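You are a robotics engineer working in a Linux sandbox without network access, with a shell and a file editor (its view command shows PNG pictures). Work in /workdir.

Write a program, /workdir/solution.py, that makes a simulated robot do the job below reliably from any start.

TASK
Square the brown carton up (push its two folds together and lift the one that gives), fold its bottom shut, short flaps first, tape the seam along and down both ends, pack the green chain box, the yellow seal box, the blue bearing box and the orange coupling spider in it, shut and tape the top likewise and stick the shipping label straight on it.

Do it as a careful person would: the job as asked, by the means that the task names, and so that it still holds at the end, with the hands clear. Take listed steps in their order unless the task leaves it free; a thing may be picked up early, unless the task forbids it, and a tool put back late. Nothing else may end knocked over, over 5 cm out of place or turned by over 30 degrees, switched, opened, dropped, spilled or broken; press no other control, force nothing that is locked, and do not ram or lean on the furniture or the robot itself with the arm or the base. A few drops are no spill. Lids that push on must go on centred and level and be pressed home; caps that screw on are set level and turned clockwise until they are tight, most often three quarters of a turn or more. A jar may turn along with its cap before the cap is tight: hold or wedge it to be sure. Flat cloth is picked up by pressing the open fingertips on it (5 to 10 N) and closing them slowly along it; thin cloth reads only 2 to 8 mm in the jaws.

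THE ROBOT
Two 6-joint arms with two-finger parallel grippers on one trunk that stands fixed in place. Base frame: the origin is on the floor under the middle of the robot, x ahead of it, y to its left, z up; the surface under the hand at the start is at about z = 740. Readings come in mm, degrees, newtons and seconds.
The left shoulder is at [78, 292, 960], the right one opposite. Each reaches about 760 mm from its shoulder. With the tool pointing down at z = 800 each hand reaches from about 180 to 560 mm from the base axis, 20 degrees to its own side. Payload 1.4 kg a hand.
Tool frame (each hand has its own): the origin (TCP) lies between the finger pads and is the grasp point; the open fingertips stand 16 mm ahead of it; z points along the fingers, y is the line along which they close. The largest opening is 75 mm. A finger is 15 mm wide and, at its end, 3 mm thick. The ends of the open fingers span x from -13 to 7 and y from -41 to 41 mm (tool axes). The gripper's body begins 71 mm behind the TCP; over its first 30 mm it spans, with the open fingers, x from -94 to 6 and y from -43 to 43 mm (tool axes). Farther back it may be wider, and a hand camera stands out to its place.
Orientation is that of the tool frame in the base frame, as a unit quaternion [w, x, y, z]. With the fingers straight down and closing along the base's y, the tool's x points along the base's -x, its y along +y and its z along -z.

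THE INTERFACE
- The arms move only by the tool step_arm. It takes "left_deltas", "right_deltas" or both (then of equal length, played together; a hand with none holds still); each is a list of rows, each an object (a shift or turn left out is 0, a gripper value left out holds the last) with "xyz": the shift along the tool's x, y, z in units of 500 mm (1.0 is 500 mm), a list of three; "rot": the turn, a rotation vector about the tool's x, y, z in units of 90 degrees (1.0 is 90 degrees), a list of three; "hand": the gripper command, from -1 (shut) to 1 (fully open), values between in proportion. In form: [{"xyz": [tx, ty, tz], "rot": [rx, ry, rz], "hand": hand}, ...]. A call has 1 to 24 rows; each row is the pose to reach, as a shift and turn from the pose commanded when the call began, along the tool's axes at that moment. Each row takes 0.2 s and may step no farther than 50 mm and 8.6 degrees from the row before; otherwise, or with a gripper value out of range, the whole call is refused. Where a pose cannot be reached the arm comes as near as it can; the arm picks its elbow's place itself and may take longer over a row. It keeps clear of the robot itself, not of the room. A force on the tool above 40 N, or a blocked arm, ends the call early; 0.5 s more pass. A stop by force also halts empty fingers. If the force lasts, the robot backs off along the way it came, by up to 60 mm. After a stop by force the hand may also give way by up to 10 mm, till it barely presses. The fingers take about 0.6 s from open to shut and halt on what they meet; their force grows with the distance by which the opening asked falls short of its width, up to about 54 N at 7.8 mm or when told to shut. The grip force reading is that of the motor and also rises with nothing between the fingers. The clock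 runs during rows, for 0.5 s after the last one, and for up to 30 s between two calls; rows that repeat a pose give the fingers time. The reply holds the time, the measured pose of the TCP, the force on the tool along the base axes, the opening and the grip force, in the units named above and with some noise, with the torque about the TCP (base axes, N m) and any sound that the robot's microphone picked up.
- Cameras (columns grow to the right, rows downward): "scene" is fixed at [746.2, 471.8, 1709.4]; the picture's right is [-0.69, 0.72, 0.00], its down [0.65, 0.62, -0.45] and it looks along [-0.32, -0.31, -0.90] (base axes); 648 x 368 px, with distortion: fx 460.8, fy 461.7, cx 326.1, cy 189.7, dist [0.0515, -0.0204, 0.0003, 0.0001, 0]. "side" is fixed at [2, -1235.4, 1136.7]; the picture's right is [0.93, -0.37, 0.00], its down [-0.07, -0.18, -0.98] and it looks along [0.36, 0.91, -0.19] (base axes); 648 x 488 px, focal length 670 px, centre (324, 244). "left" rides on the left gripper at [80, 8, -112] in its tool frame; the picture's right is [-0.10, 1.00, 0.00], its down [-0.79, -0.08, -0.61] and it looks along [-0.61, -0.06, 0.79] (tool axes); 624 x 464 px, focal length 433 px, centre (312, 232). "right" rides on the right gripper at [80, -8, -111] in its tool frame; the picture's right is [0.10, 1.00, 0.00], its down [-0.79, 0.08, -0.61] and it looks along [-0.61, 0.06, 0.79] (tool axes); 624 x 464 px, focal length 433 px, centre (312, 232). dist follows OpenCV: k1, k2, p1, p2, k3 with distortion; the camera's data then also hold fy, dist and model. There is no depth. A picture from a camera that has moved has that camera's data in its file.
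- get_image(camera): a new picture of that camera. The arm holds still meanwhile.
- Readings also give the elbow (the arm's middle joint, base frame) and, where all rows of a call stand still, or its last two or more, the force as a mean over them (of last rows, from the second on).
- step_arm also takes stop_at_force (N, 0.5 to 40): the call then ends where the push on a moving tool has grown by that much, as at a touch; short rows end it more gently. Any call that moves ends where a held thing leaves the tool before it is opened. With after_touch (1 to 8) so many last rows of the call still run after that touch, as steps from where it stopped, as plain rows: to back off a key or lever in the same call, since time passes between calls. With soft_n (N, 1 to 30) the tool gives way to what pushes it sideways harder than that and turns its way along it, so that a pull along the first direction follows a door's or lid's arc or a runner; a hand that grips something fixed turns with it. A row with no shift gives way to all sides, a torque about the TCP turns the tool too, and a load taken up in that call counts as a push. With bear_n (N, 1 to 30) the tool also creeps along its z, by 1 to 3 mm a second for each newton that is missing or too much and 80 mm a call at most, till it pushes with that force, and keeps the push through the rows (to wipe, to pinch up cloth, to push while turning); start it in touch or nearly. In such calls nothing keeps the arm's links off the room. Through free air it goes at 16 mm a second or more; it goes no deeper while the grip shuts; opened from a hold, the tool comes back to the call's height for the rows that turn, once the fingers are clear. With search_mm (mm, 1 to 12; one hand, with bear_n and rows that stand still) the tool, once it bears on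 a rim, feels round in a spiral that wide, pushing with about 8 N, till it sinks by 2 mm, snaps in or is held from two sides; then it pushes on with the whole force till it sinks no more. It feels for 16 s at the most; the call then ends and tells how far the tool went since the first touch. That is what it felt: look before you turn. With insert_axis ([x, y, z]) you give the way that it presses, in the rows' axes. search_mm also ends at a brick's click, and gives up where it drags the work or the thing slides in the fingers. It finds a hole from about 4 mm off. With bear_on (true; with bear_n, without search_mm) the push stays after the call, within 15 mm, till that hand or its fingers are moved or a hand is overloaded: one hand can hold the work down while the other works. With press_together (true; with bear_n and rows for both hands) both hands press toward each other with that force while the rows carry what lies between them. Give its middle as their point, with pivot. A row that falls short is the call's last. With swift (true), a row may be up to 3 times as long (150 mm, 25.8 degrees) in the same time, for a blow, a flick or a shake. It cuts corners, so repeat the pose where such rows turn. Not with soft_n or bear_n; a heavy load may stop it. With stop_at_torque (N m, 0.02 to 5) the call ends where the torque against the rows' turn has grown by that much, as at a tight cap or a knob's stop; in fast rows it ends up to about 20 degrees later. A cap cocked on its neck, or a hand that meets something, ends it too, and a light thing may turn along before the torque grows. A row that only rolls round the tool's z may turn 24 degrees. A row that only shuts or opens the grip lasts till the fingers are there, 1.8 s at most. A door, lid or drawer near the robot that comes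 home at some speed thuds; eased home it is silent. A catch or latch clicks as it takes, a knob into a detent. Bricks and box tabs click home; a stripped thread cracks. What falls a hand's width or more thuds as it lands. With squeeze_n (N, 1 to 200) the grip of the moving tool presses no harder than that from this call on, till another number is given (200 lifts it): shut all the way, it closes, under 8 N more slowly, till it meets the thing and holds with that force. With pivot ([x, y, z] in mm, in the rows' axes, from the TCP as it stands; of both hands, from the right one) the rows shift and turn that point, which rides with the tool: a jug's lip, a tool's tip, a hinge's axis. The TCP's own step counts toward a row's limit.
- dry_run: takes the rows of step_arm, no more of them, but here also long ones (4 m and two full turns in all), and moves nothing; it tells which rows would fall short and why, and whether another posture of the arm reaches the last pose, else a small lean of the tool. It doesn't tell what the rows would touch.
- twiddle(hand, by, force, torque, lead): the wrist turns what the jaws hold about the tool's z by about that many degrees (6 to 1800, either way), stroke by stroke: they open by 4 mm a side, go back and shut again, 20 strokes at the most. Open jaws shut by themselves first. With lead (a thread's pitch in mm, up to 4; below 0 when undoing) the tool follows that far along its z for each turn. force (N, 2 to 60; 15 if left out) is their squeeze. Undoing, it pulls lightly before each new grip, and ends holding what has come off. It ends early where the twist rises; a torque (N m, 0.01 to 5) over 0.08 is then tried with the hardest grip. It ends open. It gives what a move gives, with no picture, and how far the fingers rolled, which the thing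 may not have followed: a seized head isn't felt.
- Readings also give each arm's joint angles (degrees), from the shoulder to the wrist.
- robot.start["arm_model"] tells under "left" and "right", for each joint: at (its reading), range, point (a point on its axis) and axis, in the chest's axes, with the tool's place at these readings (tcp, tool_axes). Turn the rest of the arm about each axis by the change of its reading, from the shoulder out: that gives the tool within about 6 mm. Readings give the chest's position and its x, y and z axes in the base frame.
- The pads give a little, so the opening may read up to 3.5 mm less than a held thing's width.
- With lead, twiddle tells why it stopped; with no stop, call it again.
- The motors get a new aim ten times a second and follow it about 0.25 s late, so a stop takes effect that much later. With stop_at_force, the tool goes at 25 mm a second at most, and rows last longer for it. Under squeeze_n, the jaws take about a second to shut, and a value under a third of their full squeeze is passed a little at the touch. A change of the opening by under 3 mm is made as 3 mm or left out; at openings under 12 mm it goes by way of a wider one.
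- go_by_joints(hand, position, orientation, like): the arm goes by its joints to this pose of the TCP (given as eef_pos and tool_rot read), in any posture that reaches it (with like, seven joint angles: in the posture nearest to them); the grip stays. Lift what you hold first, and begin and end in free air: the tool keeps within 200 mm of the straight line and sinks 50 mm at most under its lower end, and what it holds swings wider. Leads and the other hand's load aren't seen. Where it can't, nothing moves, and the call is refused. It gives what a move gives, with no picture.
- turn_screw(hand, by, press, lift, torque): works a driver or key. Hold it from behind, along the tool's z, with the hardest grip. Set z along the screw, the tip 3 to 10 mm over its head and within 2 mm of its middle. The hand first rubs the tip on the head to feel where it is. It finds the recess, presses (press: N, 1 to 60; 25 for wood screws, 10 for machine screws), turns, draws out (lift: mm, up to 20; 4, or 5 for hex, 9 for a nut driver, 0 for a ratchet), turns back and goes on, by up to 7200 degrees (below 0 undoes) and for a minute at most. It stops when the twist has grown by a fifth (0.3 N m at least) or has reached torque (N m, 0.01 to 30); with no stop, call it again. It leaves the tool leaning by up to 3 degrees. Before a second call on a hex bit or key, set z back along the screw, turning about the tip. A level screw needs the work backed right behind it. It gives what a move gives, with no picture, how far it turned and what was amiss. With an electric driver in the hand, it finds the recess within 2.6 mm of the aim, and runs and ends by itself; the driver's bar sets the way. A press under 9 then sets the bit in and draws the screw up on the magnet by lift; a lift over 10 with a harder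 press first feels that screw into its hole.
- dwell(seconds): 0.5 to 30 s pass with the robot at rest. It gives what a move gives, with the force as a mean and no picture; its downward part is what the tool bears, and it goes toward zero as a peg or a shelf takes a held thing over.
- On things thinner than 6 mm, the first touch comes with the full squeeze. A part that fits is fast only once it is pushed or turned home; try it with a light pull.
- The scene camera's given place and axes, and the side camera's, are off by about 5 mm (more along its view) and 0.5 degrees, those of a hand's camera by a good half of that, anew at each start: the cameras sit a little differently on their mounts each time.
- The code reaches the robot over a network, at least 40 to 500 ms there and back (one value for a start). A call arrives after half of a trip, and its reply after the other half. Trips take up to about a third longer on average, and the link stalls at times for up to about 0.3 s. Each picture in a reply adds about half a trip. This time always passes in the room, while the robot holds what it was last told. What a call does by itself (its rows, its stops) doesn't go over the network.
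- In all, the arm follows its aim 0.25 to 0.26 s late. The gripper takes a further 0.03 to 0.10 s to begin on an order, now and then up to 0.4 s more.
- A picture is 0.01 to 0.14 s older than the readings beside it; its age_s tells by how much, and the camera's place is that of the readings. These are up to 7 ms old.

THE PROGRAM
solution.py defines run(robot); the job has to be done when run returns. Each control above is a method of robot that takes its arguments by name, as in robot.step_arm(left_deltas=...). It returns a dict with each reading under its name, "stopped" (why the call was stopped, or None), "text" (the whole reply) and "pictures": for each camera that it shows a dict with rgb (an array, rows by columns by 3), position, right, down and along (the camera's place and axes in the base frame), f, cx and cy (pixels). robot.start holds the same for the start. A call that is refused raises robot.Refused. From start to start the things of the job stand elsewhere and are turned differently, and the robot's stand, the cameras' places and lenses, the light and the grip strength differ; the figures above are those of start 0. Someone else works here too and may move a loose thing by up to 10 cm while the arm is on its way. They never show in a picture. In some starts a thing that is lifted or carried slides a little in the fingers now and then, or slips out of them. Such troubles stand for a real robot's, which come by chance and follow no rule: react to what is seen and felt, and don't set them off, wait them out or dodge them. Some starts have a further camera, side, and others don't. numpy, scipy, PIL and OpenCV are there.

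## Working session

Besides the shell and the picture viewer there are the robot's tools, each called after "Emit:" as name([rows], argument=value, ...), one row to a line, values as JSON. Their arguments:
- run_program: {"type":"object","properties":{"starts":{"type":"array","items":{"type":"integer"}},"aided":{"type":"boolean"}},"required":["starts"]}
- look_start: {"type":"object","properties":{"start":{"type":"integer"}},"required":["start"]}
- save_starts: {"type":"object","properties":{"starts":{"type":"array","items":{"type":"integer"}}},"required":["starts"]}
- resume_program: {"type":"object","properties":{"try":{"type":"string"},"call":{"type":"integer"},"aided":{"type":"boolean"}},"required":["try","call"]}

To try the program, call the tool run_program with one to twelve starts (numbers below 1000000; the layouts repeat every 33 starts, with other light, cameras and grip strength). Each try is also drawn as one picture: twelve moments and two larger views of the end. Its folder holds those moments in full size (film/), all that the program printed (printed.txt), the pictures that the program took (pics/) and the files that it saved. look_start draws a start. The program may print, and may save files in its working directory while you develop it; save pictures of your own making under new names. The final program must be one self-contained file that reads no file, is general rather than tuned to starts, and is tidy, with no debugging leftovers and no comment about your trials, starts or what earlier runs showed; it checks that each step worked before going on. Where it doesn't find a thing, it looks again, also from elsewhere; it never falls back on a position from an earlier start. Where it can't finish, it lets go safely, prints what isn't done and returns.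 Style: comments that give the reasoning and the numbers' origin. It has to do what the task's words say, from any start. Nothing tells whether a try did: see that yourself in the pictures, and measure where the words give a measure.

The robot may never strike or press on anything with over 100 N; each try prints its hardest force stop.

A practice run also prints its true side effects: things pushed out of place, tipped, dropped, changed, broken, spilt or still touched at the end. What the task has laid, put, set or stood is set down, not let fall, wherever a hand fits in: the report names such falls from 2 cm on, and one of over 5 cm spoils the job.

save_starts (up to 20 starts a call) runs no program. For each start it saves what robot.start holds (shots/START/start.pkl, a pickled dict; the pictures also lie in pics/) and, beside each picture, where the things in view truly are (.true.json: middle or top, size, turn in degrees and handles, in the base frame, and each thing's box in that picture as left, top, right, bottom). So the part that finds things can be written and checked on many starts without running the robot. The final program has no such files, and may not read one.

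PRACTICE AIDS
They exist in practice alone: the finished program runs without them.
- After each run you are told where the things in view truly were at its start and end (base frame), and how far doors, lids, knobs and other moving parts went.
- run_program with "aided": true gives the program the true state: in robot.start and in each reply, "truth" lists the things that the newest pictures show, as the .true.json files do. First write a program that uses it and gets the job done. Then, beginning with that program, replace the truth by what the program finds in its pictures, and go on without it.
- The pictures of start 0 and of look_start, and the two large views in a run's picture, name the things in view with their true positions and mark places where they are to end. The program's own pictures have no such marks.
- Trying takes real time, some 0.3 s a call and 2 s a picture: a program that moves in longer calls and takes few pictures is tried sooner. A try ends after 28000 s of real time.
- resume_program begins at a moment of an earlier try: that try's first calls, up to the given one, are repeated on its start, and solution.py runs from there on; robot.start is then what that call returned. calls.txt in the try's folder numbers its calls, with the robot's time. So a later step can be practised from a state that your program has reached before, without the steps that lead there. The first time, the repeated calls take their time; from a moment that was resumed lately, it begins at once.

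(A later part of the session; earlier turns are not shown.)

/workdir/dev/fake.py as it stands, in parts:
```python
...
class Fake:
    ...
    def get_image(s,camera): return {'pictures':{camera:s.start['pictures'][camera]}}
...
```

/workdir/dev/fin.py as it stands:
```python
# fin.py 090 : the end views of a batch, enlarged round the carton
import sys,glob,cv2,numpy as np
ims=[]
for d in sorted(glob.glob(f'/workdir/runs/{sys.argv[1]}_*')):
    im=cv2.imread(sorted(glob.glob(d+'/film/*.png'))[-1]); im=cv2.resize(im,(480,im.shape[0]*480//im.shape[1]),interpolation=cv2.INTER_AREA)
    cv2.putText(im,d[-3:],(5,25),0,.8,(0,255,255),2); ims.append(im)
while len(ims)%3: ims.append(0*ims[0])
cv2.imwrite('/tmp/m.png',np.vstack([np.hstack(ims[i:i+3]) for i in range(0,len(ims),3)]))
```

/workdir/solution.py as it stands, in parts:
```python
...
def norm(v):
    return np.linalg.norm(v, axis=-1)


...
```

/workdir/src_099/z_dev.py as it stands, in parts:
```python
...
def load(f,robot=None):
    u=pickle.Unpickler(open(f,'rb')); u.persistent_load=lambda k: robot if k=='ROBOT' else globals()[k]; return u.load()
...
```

Emit:
resume_program(try="099_start154", call=676)

```text
start 154: the program ran to its end; ended at 1607 s after 1 calls; force stops 0; side effects: none; picture: runs/100_start154/film.png
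truly, at the start (base frame, mm): brown carton middle [320.0, 69.0, 742.0], turned -85.0 degrees; green chain box middle [379.0, 255.0, 752.0], turned 178.0 degrees; brown carton inside top [275.0, 65.0, 818.0], turned -85.0 degrees; yellow seal box middle [531.0, 220.0, 755.0], turned 146.0 degrees; blue bearing box middle [270.0, 237.0, 750.0], turned 59.0 degrees; orange coupling spider middle [338.0, 387.0, 749.0], turned 88.0 degrees; shipping label middle [404.0, -489.0, 815.0], turned -79.0 degrees; brown carton back bottom flap middle [244.0, -88.0, 751.0], turned to 0.0 degrees (shut 90.0, open 0.0); brown carton back wall middle [333.0, -80.0, 751.0], turned to 178.0 degrees (shut 90.0, open 0.0); brown carton right bottom flap middle [251.0, -118.0, 744.0], turned to -0.0 degrees (shut 90.0, open 0.0); brown carton right wall middle [335.0, -111.0, 744.0], turned to 2.0 degrees (shut 90.0, open 0.0); brown carton front bottom flap middle [231.0, 61.0, 742.0], turned to 0.0 degrees (shut 90.0, open 0.0); brown carton back top flap middle [421.0, -73.0, 751.0], turned to 0.0 degrees (shut 90.0, open 0.0); brown carton left bottom flap middle [232.0, 91.0, 748.0], turned to 0.0 degrees (shut 90.0, open 0.0); brown carton left wall middle [317.0, 99.0, 748.0], turned to 2.0 degrees (shut 90.0, open 0.0); brown carton front top flap middle [408.0, 77.0, 742.0], turned to 0.0 degrees (shut 90.0, open 0.0)
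truly, at the end (base frame, mm): brown carton middle [463.0, 92.0, 792.0], turned -22.0 degrees; green chain box middle [406.0, -14.0, 758.0], turned -19.0 degrees; brown carton inside top [435.0, 21.0, 748.0], turned -22.0 degrees; yellow seal box middle [438.0, 43.0, 762.0], turned -25.0 degrees; blue bearing box middle [441.0, 43.0, 787.0], turned -113.0 degrees; orange coupling spider middle [443.0, 36.0, 806.0], turned -85.0 degrees; shipping label middle [404.0, -489.0, 815.0], turned -79.0 degrees; brown carton left top flap middle [374.0, 47.0, 839.0], turned to 90.0 degrees (shut 90.0, open 0.0); brown carton front top flap middle [449.0, 57.0, 843.0], turned to 90.3 degrees (shut 90.0, open 0.0); brown carton back top flap middle [426.0, -17.0, 843.0], turned to 90.3 degrees (shut 90.0, open 0.0); brown carton left wall middle [338.0, 59.0, 792.0], turned to 87.5 degrees (shut 90.0, open 0.0); brown carton right top flap middle [501.0, -7.0, 839.0], turned to 90.0 degrees (shut 90.0, open 0.0); brown carton back wall middle [412.0, -53.0, 792.0], turned to 92.5 degrees (shut 90.0, open 0.0); brown carton left bottom flap middle [374.0, 47.0, 745.0], turned to 89.7 degrees (shut 90.0, open 0.0); brown carton back bottom flap middle [426.0, -17.0, 742.0], turned to 90.0 degrees (shut 90.0, open 0.0); brown carton right wall middle [537.0, -20.0, 792.0], turned to 87.5 degrees (shut 90.0, open 0.0)
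truly, parts that move: brown carton back bottom flap turns from 90 (shut) to 0 (open) degrees: 0 at the start, -1.5 to 90.3 on the way, 90 at the end; brown carton back wall turns from 90 (shut) to 0 (open) degrees: 178 at the start, 45 to 178 on the way, 92.5 at the end; brown carton right bottom flap turns from 90 (shut) to 0 (open) degrees: -0 at the start, -0 to 159.2 on the way, 89.7 at the end; brown carton right wall turns from 90 (shut) to 0 (open) degrees: 2 at the start, 2 to 135 on the way, 87.5 at the end; brown carton front bottom flap turns from 90 (shut) to 0 (open) degrees: 0 at the start, -1.5 to 90.3 on the way, 90 at the end; brown carton back top flap turns from 90 (shut) to 0 (open) degrees: 0 at the start, -2 to 90.3 on the way, 90.3 at the end; brown carton left bottom flap turns from 90 (shut) to 0 (open) degrees: 0 at the start, 0 to 156.7 on the way, 89.7 at the end; brown carton left wall turns from 90 (shut) to 0 (open) degrees: 2 at the start, 2 to 135 on the way, 87.5 at the end
{'stopped': None, 'time_s': 1605.8, 'left_eef_pos': [356.1, 76.0, 982.1], 'left_force': [-0.6, 1.5, -0.8], 'left_grip_width': 74.8, 'left_grip_force': 0.1, 'left_joint angles': [56.2, 1.4, 0.0, 116.9, 37.2, 120.2, -88.5], 'left_elbow': [74.8, 278.1, 1223.9], 'left hand out of reach, approached as far as the arm can': 'row 2 (row 2: the arm would meet the other arm; short by 4.0 mm and 2.0 degrees)', 'right_eef_pos': [378.4, -100.7, 1070.6], 'right_force': [0.1, 0.5, -1.6], 'right_grip_width': 74.8, 'right_grip_force': 0.0, 'right_joint angles': [42.3, -12.4, 0.0, 110.3, 43.5, 98.8, -108.4], 'right_elbow': [32.9, -325.0, 1218.1], "left joints allow a turn about the tool's z of": [20.0, 0.0]}
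```

```bash
cd /workdir; cp solution_099.py solution.py; cmp solution.py runs/099_start155/solution.py && echo "solution.py = the file that ran in 099"; cat src/[a-y]_*.py | cmp - solution.py && echo "= src"
python3 dev/fin.py 099
python3 - <<'EOF'
# the last look into the open carton in each try: the left hand's last picture from straight above with orange and blue in it
import glob,cv2,json,os,numpy as np
ims=[]
for d in sorted(glob.glob('/workdir/runs/099_*')):
    best=None
    for f in sorted(glob.glob(d+'/pics/*_left.png'),key=lambda f:int(os.path.basename(f).split('_')[0])):
        c=json.load(open(f[:-4]+'.json')); v=np.array([430,20,790.])-c['position']
        if v[2]/np.linalg.norm(v)>-0.96: continue
        u=np.array([v@c['right'],v@c['down']])/(v@c['along'])*c['f']+[c['cx'],c['cy']]
        if not(30<u[0]<590 and 30<u[1]<430): continue
        im=cv2.getRectSubPix(cv2.imread(f),(300,240),tuple(u)); p=im[70:170,100:200].astype(int)
        if ((p[...,0]>p[...,2]+25)).sum()>200: best=im
    best=np.zeros((240,300,3),np.uint8) if best is None else best
    cv2.putText(best,d[-3:],(3,18),0,.6,(255,0,0),2); ims.append(best)
cv2.imwrite('/tmp/m0.png',np.vstack([np.hstack(ims[i:i+4]) for i in range(0,12,4)]))
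EOF
```

```text
solution.py = the file that ran in 099
= src
```

View /tmp/m.png

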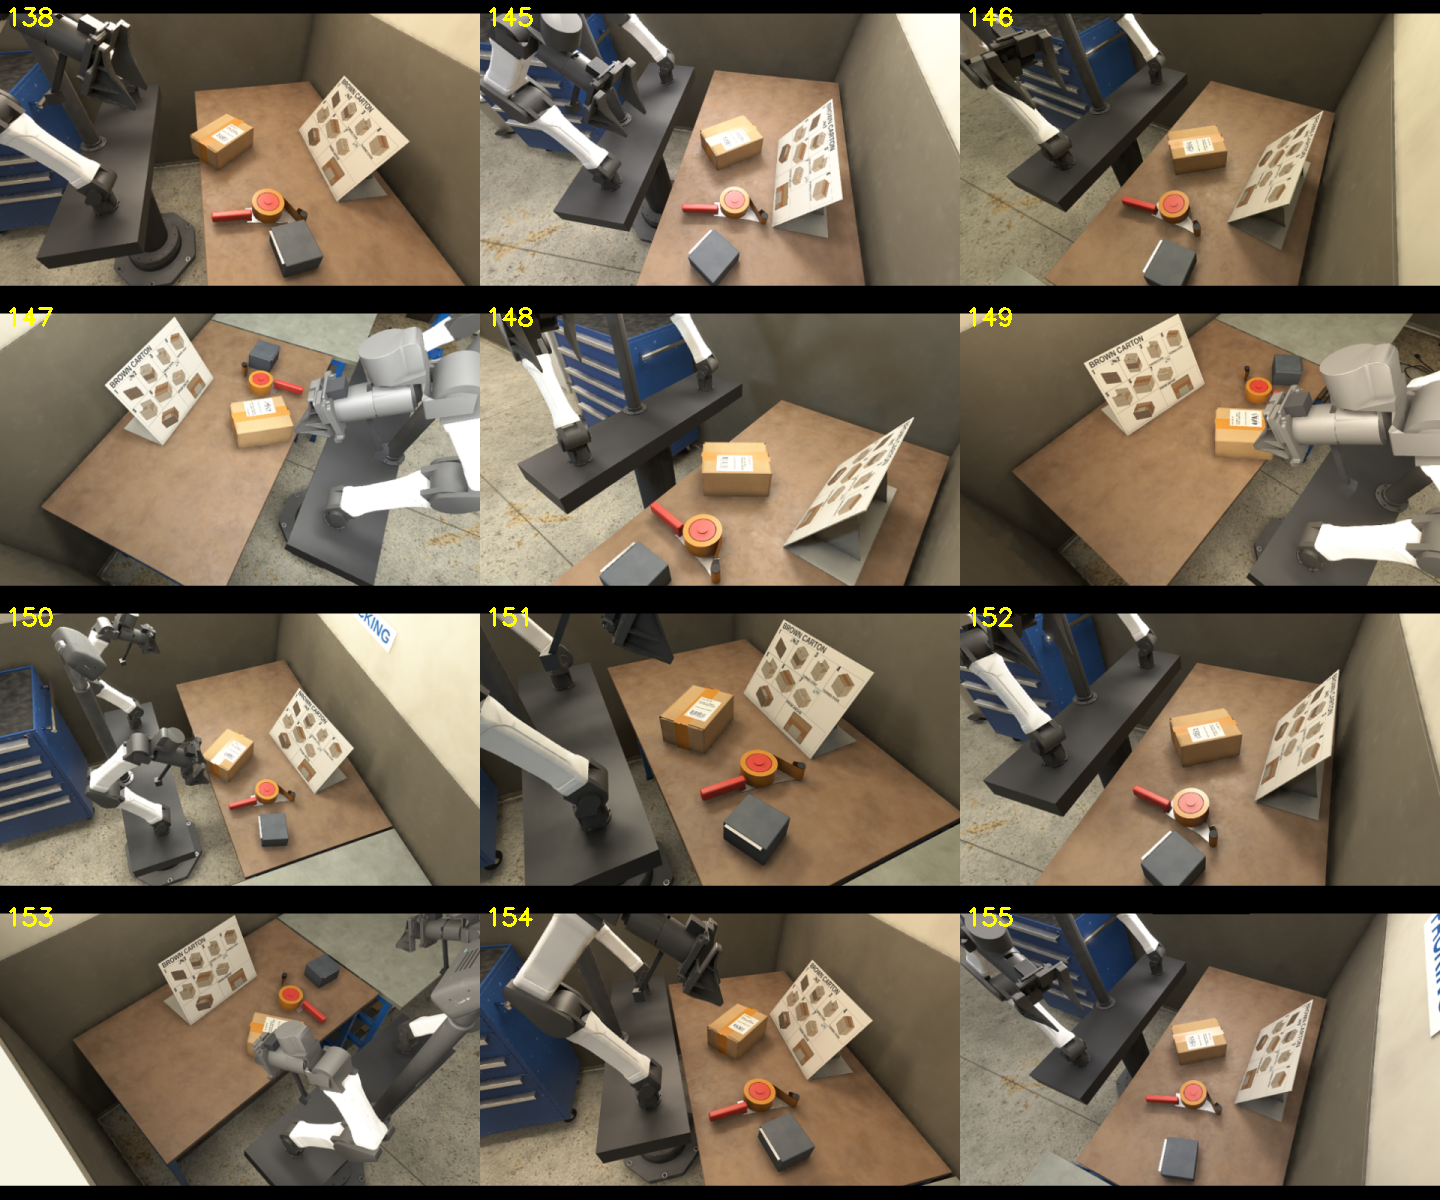

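View /tmp/m0.png

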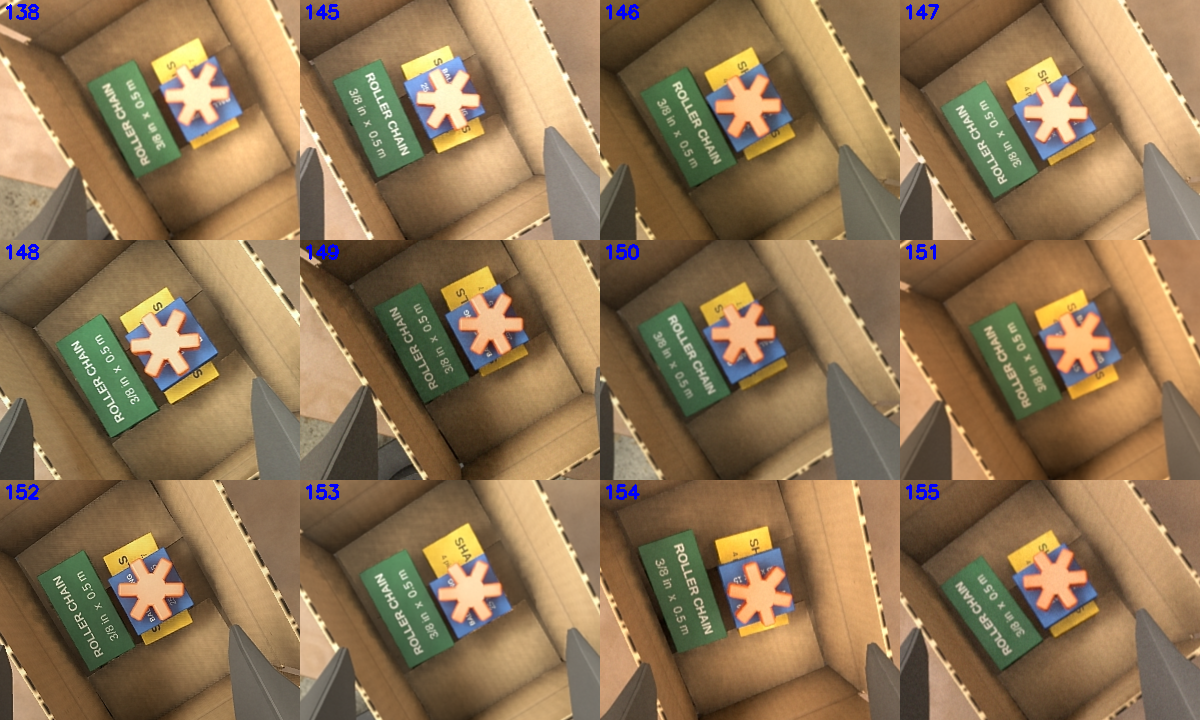

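```bash
cd /workdir; grep -H "leant" runs/0{76,83,88,92}_*/trace.txt | cut -c6-150; echo; grep -n -i -E "open\(|pickle|truth|aided|debug|todo|start [0-9]|trial" solution.py | head; grep -n "print(" solution.py | cut -c1-110; head -22 solution.py
```

```text
076_start39/trace.txt:517 1132 main/attempt/take_stock/overview/look/go L[374 522 991] F[0 0 1] g75 R[ 250 -329 1235] F[1 0 0] g75 stopped in row
076_start39/trace.txt:519 1134 main/attempt/take_stock/overview/look/go L[375 526 996] F[ 1 -8  3] g75 R[ 250 -329 1235] F[0 1 0] g75  {'the left
076_start39/trace.txt:521 1136 main/attempt/take_stock/overview/look/go L[379 521 994] F[-1  2 -1] g75 R[ 250 -328 1235] F[ 0 -1 -1] g75 stopped 
088_start246/trace.txt:415 886 main/attempt/pack/push_aside/move L[438  52 776] F[-1  0  1] g0 R[ 253 -333 1239] F[1 0 1] g75  {'the left forearm
092_start119/trace.txt:441 857 main/attempt/pack/push_aside/move L[440  32 783] F[0 1 1] g0 R[ 239 -336 1233] F[ 0  0 -1] g75  {'the left forearm
092_start119/trace.txt:442 861 main/attempt/pack/push_aside/move L[454  19 964] F[-2  2 -2] g0 R[ 239 -336 1233] F[ 1  0 -1] g75  {'the left fore
092_start127/trace.txt:502 1030 main/attempt/pack/push_aside/move L[436  32 784] F[-1  0  2] g0 R[ 245 -334 1226] F[0 0 1] g75  {'the left forear

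1696:def swing_open(rig, carton, a):
1736:            swing_open(rig, carton, a)
1429:            print(f'Trying again: {trouble}.')
2042:            print(f'Trying again: {trouble}.')
2203:        print('Trying again: the tape gun slid in the fingers.')
2351:            print(f'Trying again: {trouble}.')
2637:            print(f'While letting go: {trouble}.')
2642:            print(f'While letting go: {trouble}.')
2665:            print(f'Trying again: {trouble}.')
2676:        print(f'Stopped: {trouble}. Not done: ' + '; '.join(name for name, _ in to_do) + '.')
2679:        print(f'Not confirmed: {doubt}.')
"""Erect a flat carton, tape its bottom, pack it, tape its top and label it.

The arms' readings are off by some degrees, so both arms are first calibrated on pictures of the flat carton. From
then on everything is found with the hand cameras, by fitting block models to the edges in their pictures. The joints
are soft: a push is made by commanding the hand beyond its aim by as much as the joints will give. The carton is
worked on at one spot that both hands reach, and is looked at after every step; JOB, at the end, lists the steps.

Lengths are in mm, angles in degrees, forces in N, all in the robot's base frame.
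"""
import math
from itertools import islice

import cv2
import numpy as np
from scipy.optimize import least_squares
from scipy.spatial.transform import Rotation

X, Y, Z = np.eye(3)
TABLE = 740.0


class Trouble(Exception):
```

```bash
cd /workdir; grep -n "leant" -r runs/*/printed.txt runs/*/log.txt 2>/dev/null | grep -o "leant on[^}]*" | sort | uniq -c | sort -rn | head -5; cat > solution.py <<'EOF'
def run(robot):
    print([k for k in robot.start if 'leant' in k], robot.start['left_joint angles'])
    robot.get_image(camera='scene')
    try: robot.get_image(camera='side')
    except Exception: pass
EOF
```

```text
     11 leant on something, up ': ''
      2 leant on something, up to 4 N chest position: [-0.1, 0.0, 960.0] chest axes: [[1.0, 0.0, -0.0001], [0.0, 1.0, 0.0], [0.0001, 0.0, 1.0]]
      1 leant on something, up ': '', 'stopped in row 3 (left hand)': 'the arm was blocked (forearm on something outsid
      1 leant on something, up ': '', 'stopped in row 2 (left hand)': 'the arm was blocked; the commanded pose is now t
      1 leant on something, up ': '', 'stopped in row 19 (left hand)': 'the arm was blocked; the commanded pose is now 
```

Emit:
resume_program(try="088_start246", call=415)

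```text
start 246: the program ran to its end; ended at 886 s after 2 calls; force stops 0; side effects: sp carton front top is still touched; sp chain is still touched; picture: runs/101_start246/film.png
truly, at the start (base frame, mm): brown carton middle [465.0, 120.0, 742.0], turned -90.0 degrees; green chain box middle [552.0, 482.0, 752.0], turned -63.0 degrees; brown carton inside top [420.0, 120.0, 818.0], turned -90.0 degrees; yellow seal box middle [413.0, 514.0, 755.0], turned 1.0 degrees; blue bearing box middle [391.0, 333.0, 750.0], turned -109.0 degrees; orange coupling spider middle [615.0, 246.0, 749.0], turned 126.0 degrees; shipping label middle [545.0, -370.0, 815.0], turned -90.0 degrees; brown carton back bottom flap middle [376.0, -30.0, 751.0], turned to 0.0 degrees (shut 90.0, open 0.0); brown carton right bottom flap middle [380.0, -60.0, 744.0], turned to -0.0 degrees (shut 90.0, open 0.0); brown carton front bottom flap middle [376.0, 120.0, 742.0], turned to 0.0 degrees (shut 90.0, open 0.0); brown carton back wall middle [465.0, -30.0, 751.0], turned to 178.0 degrees (shut 90.0, open 0.0); brown carton right wall middle [465.0, -60.0, 744.0], turned to 2.0 degrees (shut 90.0, open 0.0); brown carton left bottom flap middle [380.0, 150.0, 748.0], turned to 0.0 degrees (shut 90.0, open 0.0); brown carton left wall middle [465.0, 150.0, 748.0], turned to 2.0 degrees (shut 90.0, open 0.0); brown carton back top flap middle [554.0, -30.0, 751.0], turned to 0.0 degrees (shut 90.0, open 0.0); red tape gun middle [484.0, -221.0, 769.0], turned 2.0 degrees
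truly, at the end (base frame, mm): brown carton middle [473.0, -27.0, 792.0], turned -138.0 degrees; green chain box middle [421.0, 55.0, 759.0], turned 39.0 degrees; yellow seal box middle [413.0, 514.0, 755.0], turned 1.0 degrees; blue bearing box middle [393.0, 402.0, 750.0], turned 135.0 degrees; orange coupling spider middle [590.0, 387.0, 749.0], turned 74.0 degrees; shipping label middle [545.0, -370.0, 815.0], turned -90.0 degrees; brown carton front bottom flap middle [447.0, 1.0, 742.0], turned to 90.3 degrees (shut 90.0, open 0.0); brown carton left bottom flap middle [471.0, 72.0, 746.0], turned to 90.0 degrees (shut 90.0, open 0.0); brown carton back bottom flap middle [391.0, 54.0, 742.0], turned to 90.3 degrees (shut 90.0, open 0.0); brown carton left wall middle [498.0, 99.0, 792.0], turned to 87.4 degrees (shut 90.0, open 0.0); brown carton back wall middle [365.0, 82.0, 792.0], turned to 92.6 degrees (shut 90.0, open 0.0); brown carton right bottom flap middle [367.0, -18.0, 746.0], turned to 90.0 degrees (shut 90.0, open 0.0); brown carton front top flap middle [473.0, -27.0, 881.0], turned to 0.2 degrees (shut 90.0, open 0.0); brown carton right wall middle [340.0, -44.0, 792.0], turned to 87.4 degrees (shut 90.0, open 0.0); brown carton left top flap middle [498.0, 99.0, 877.0], turned to 0.0 degrees (shut 90.0, open 0.0); brown carton back top flap middle [365.0, 82.0, 881.0], turned to 0.0 degrees (shut 90.0, open 0.0)
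truly, parts that move: brown carton back bottom flap turns from 90 (shut) to 0 (open) degrees: 0 at the start, 0 to 90.4 on the way, 90.3 at the end; brown carton right bottom flap turns from 90 (shut) to 0 (open) degrees: -0 at the start, -0 to 167.2 on the way, 90 at the end; brown carton front bottom flap turns from 90 (shut) to 0 (open) degrees: 0 at the start, -0.4 to 90.4 on the way, 90.3 at the end; brown carton back wall turns from 90 (shut) to 0 (open) degrees: 178 at the start, 45 to 178 on the way, 92.6 at the end; brown carton right wall turns from 90 (shut) to 0 (open) degrees: 2 at the start, 2 to 135 on the way, 87.4 at the end; brown carton left bottom flap turns from 90 (shut) to 0 (open) degrees: 0 at the start, 0 to 164.2 on the way, 90 at the end; brown carton left wall turns from 90 (shut) to 0 (open) degrees: 2 at the start, 2 to 135 on the way, 87.4 at the end; brown carton back top flap turns from 90 (shut) to 0 (open) degrees: 0 at the start, -2.3 to 3.1 on the way, 0 at the end
['the left forearm leant on something, up to 5 N'] [41.9, 45.8, 0.0, 90.9, 37.1, 98.1, -90.6]
```

```bash
cd /workdir; cp solution_099.py solution.py; python3 - <<'EOF'
import cv2,numpy as np,glob,json
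d=sorted(glob.glob('/workdir/runs/1*_start246'))[-1]; ims=[]
for f in sorted(glob.glob(d+'/pics/*.png')):
    j=json.load(open(f[:-4]+'.json')); v=np.array([400,70,900.])-j['position']; z=v@j['along']
    u=j['cx']+j['f']*v@j['right']/z; w=j['cy']+j['f']*v@j['down']/z; n=int(520*j['f']/z)
    ims.append(cv2.resize(cv2.getRectSubPix(cv2.imread(f),(n,n),(u,w)),(520,520),interpolation=cv2.INTER_CUBIC))
cv2.imwrite('/tmp/m.png',np.hstack(ims))
EOF
```

```text
(no output)
```

View /tmp/m.png

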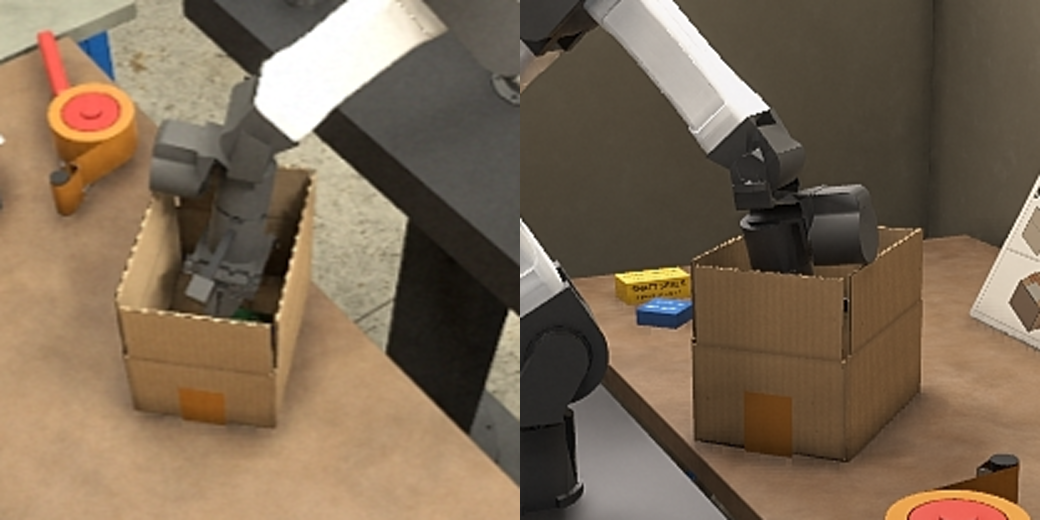

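```bash
cd /workdir; cmp solution.py runs/099_start155/solution.py && python3 -m py_compile solution.py && echo "final file in place: $(wc -l < solution.py) lines"
```

```text
final file in place: 2679 lines
```

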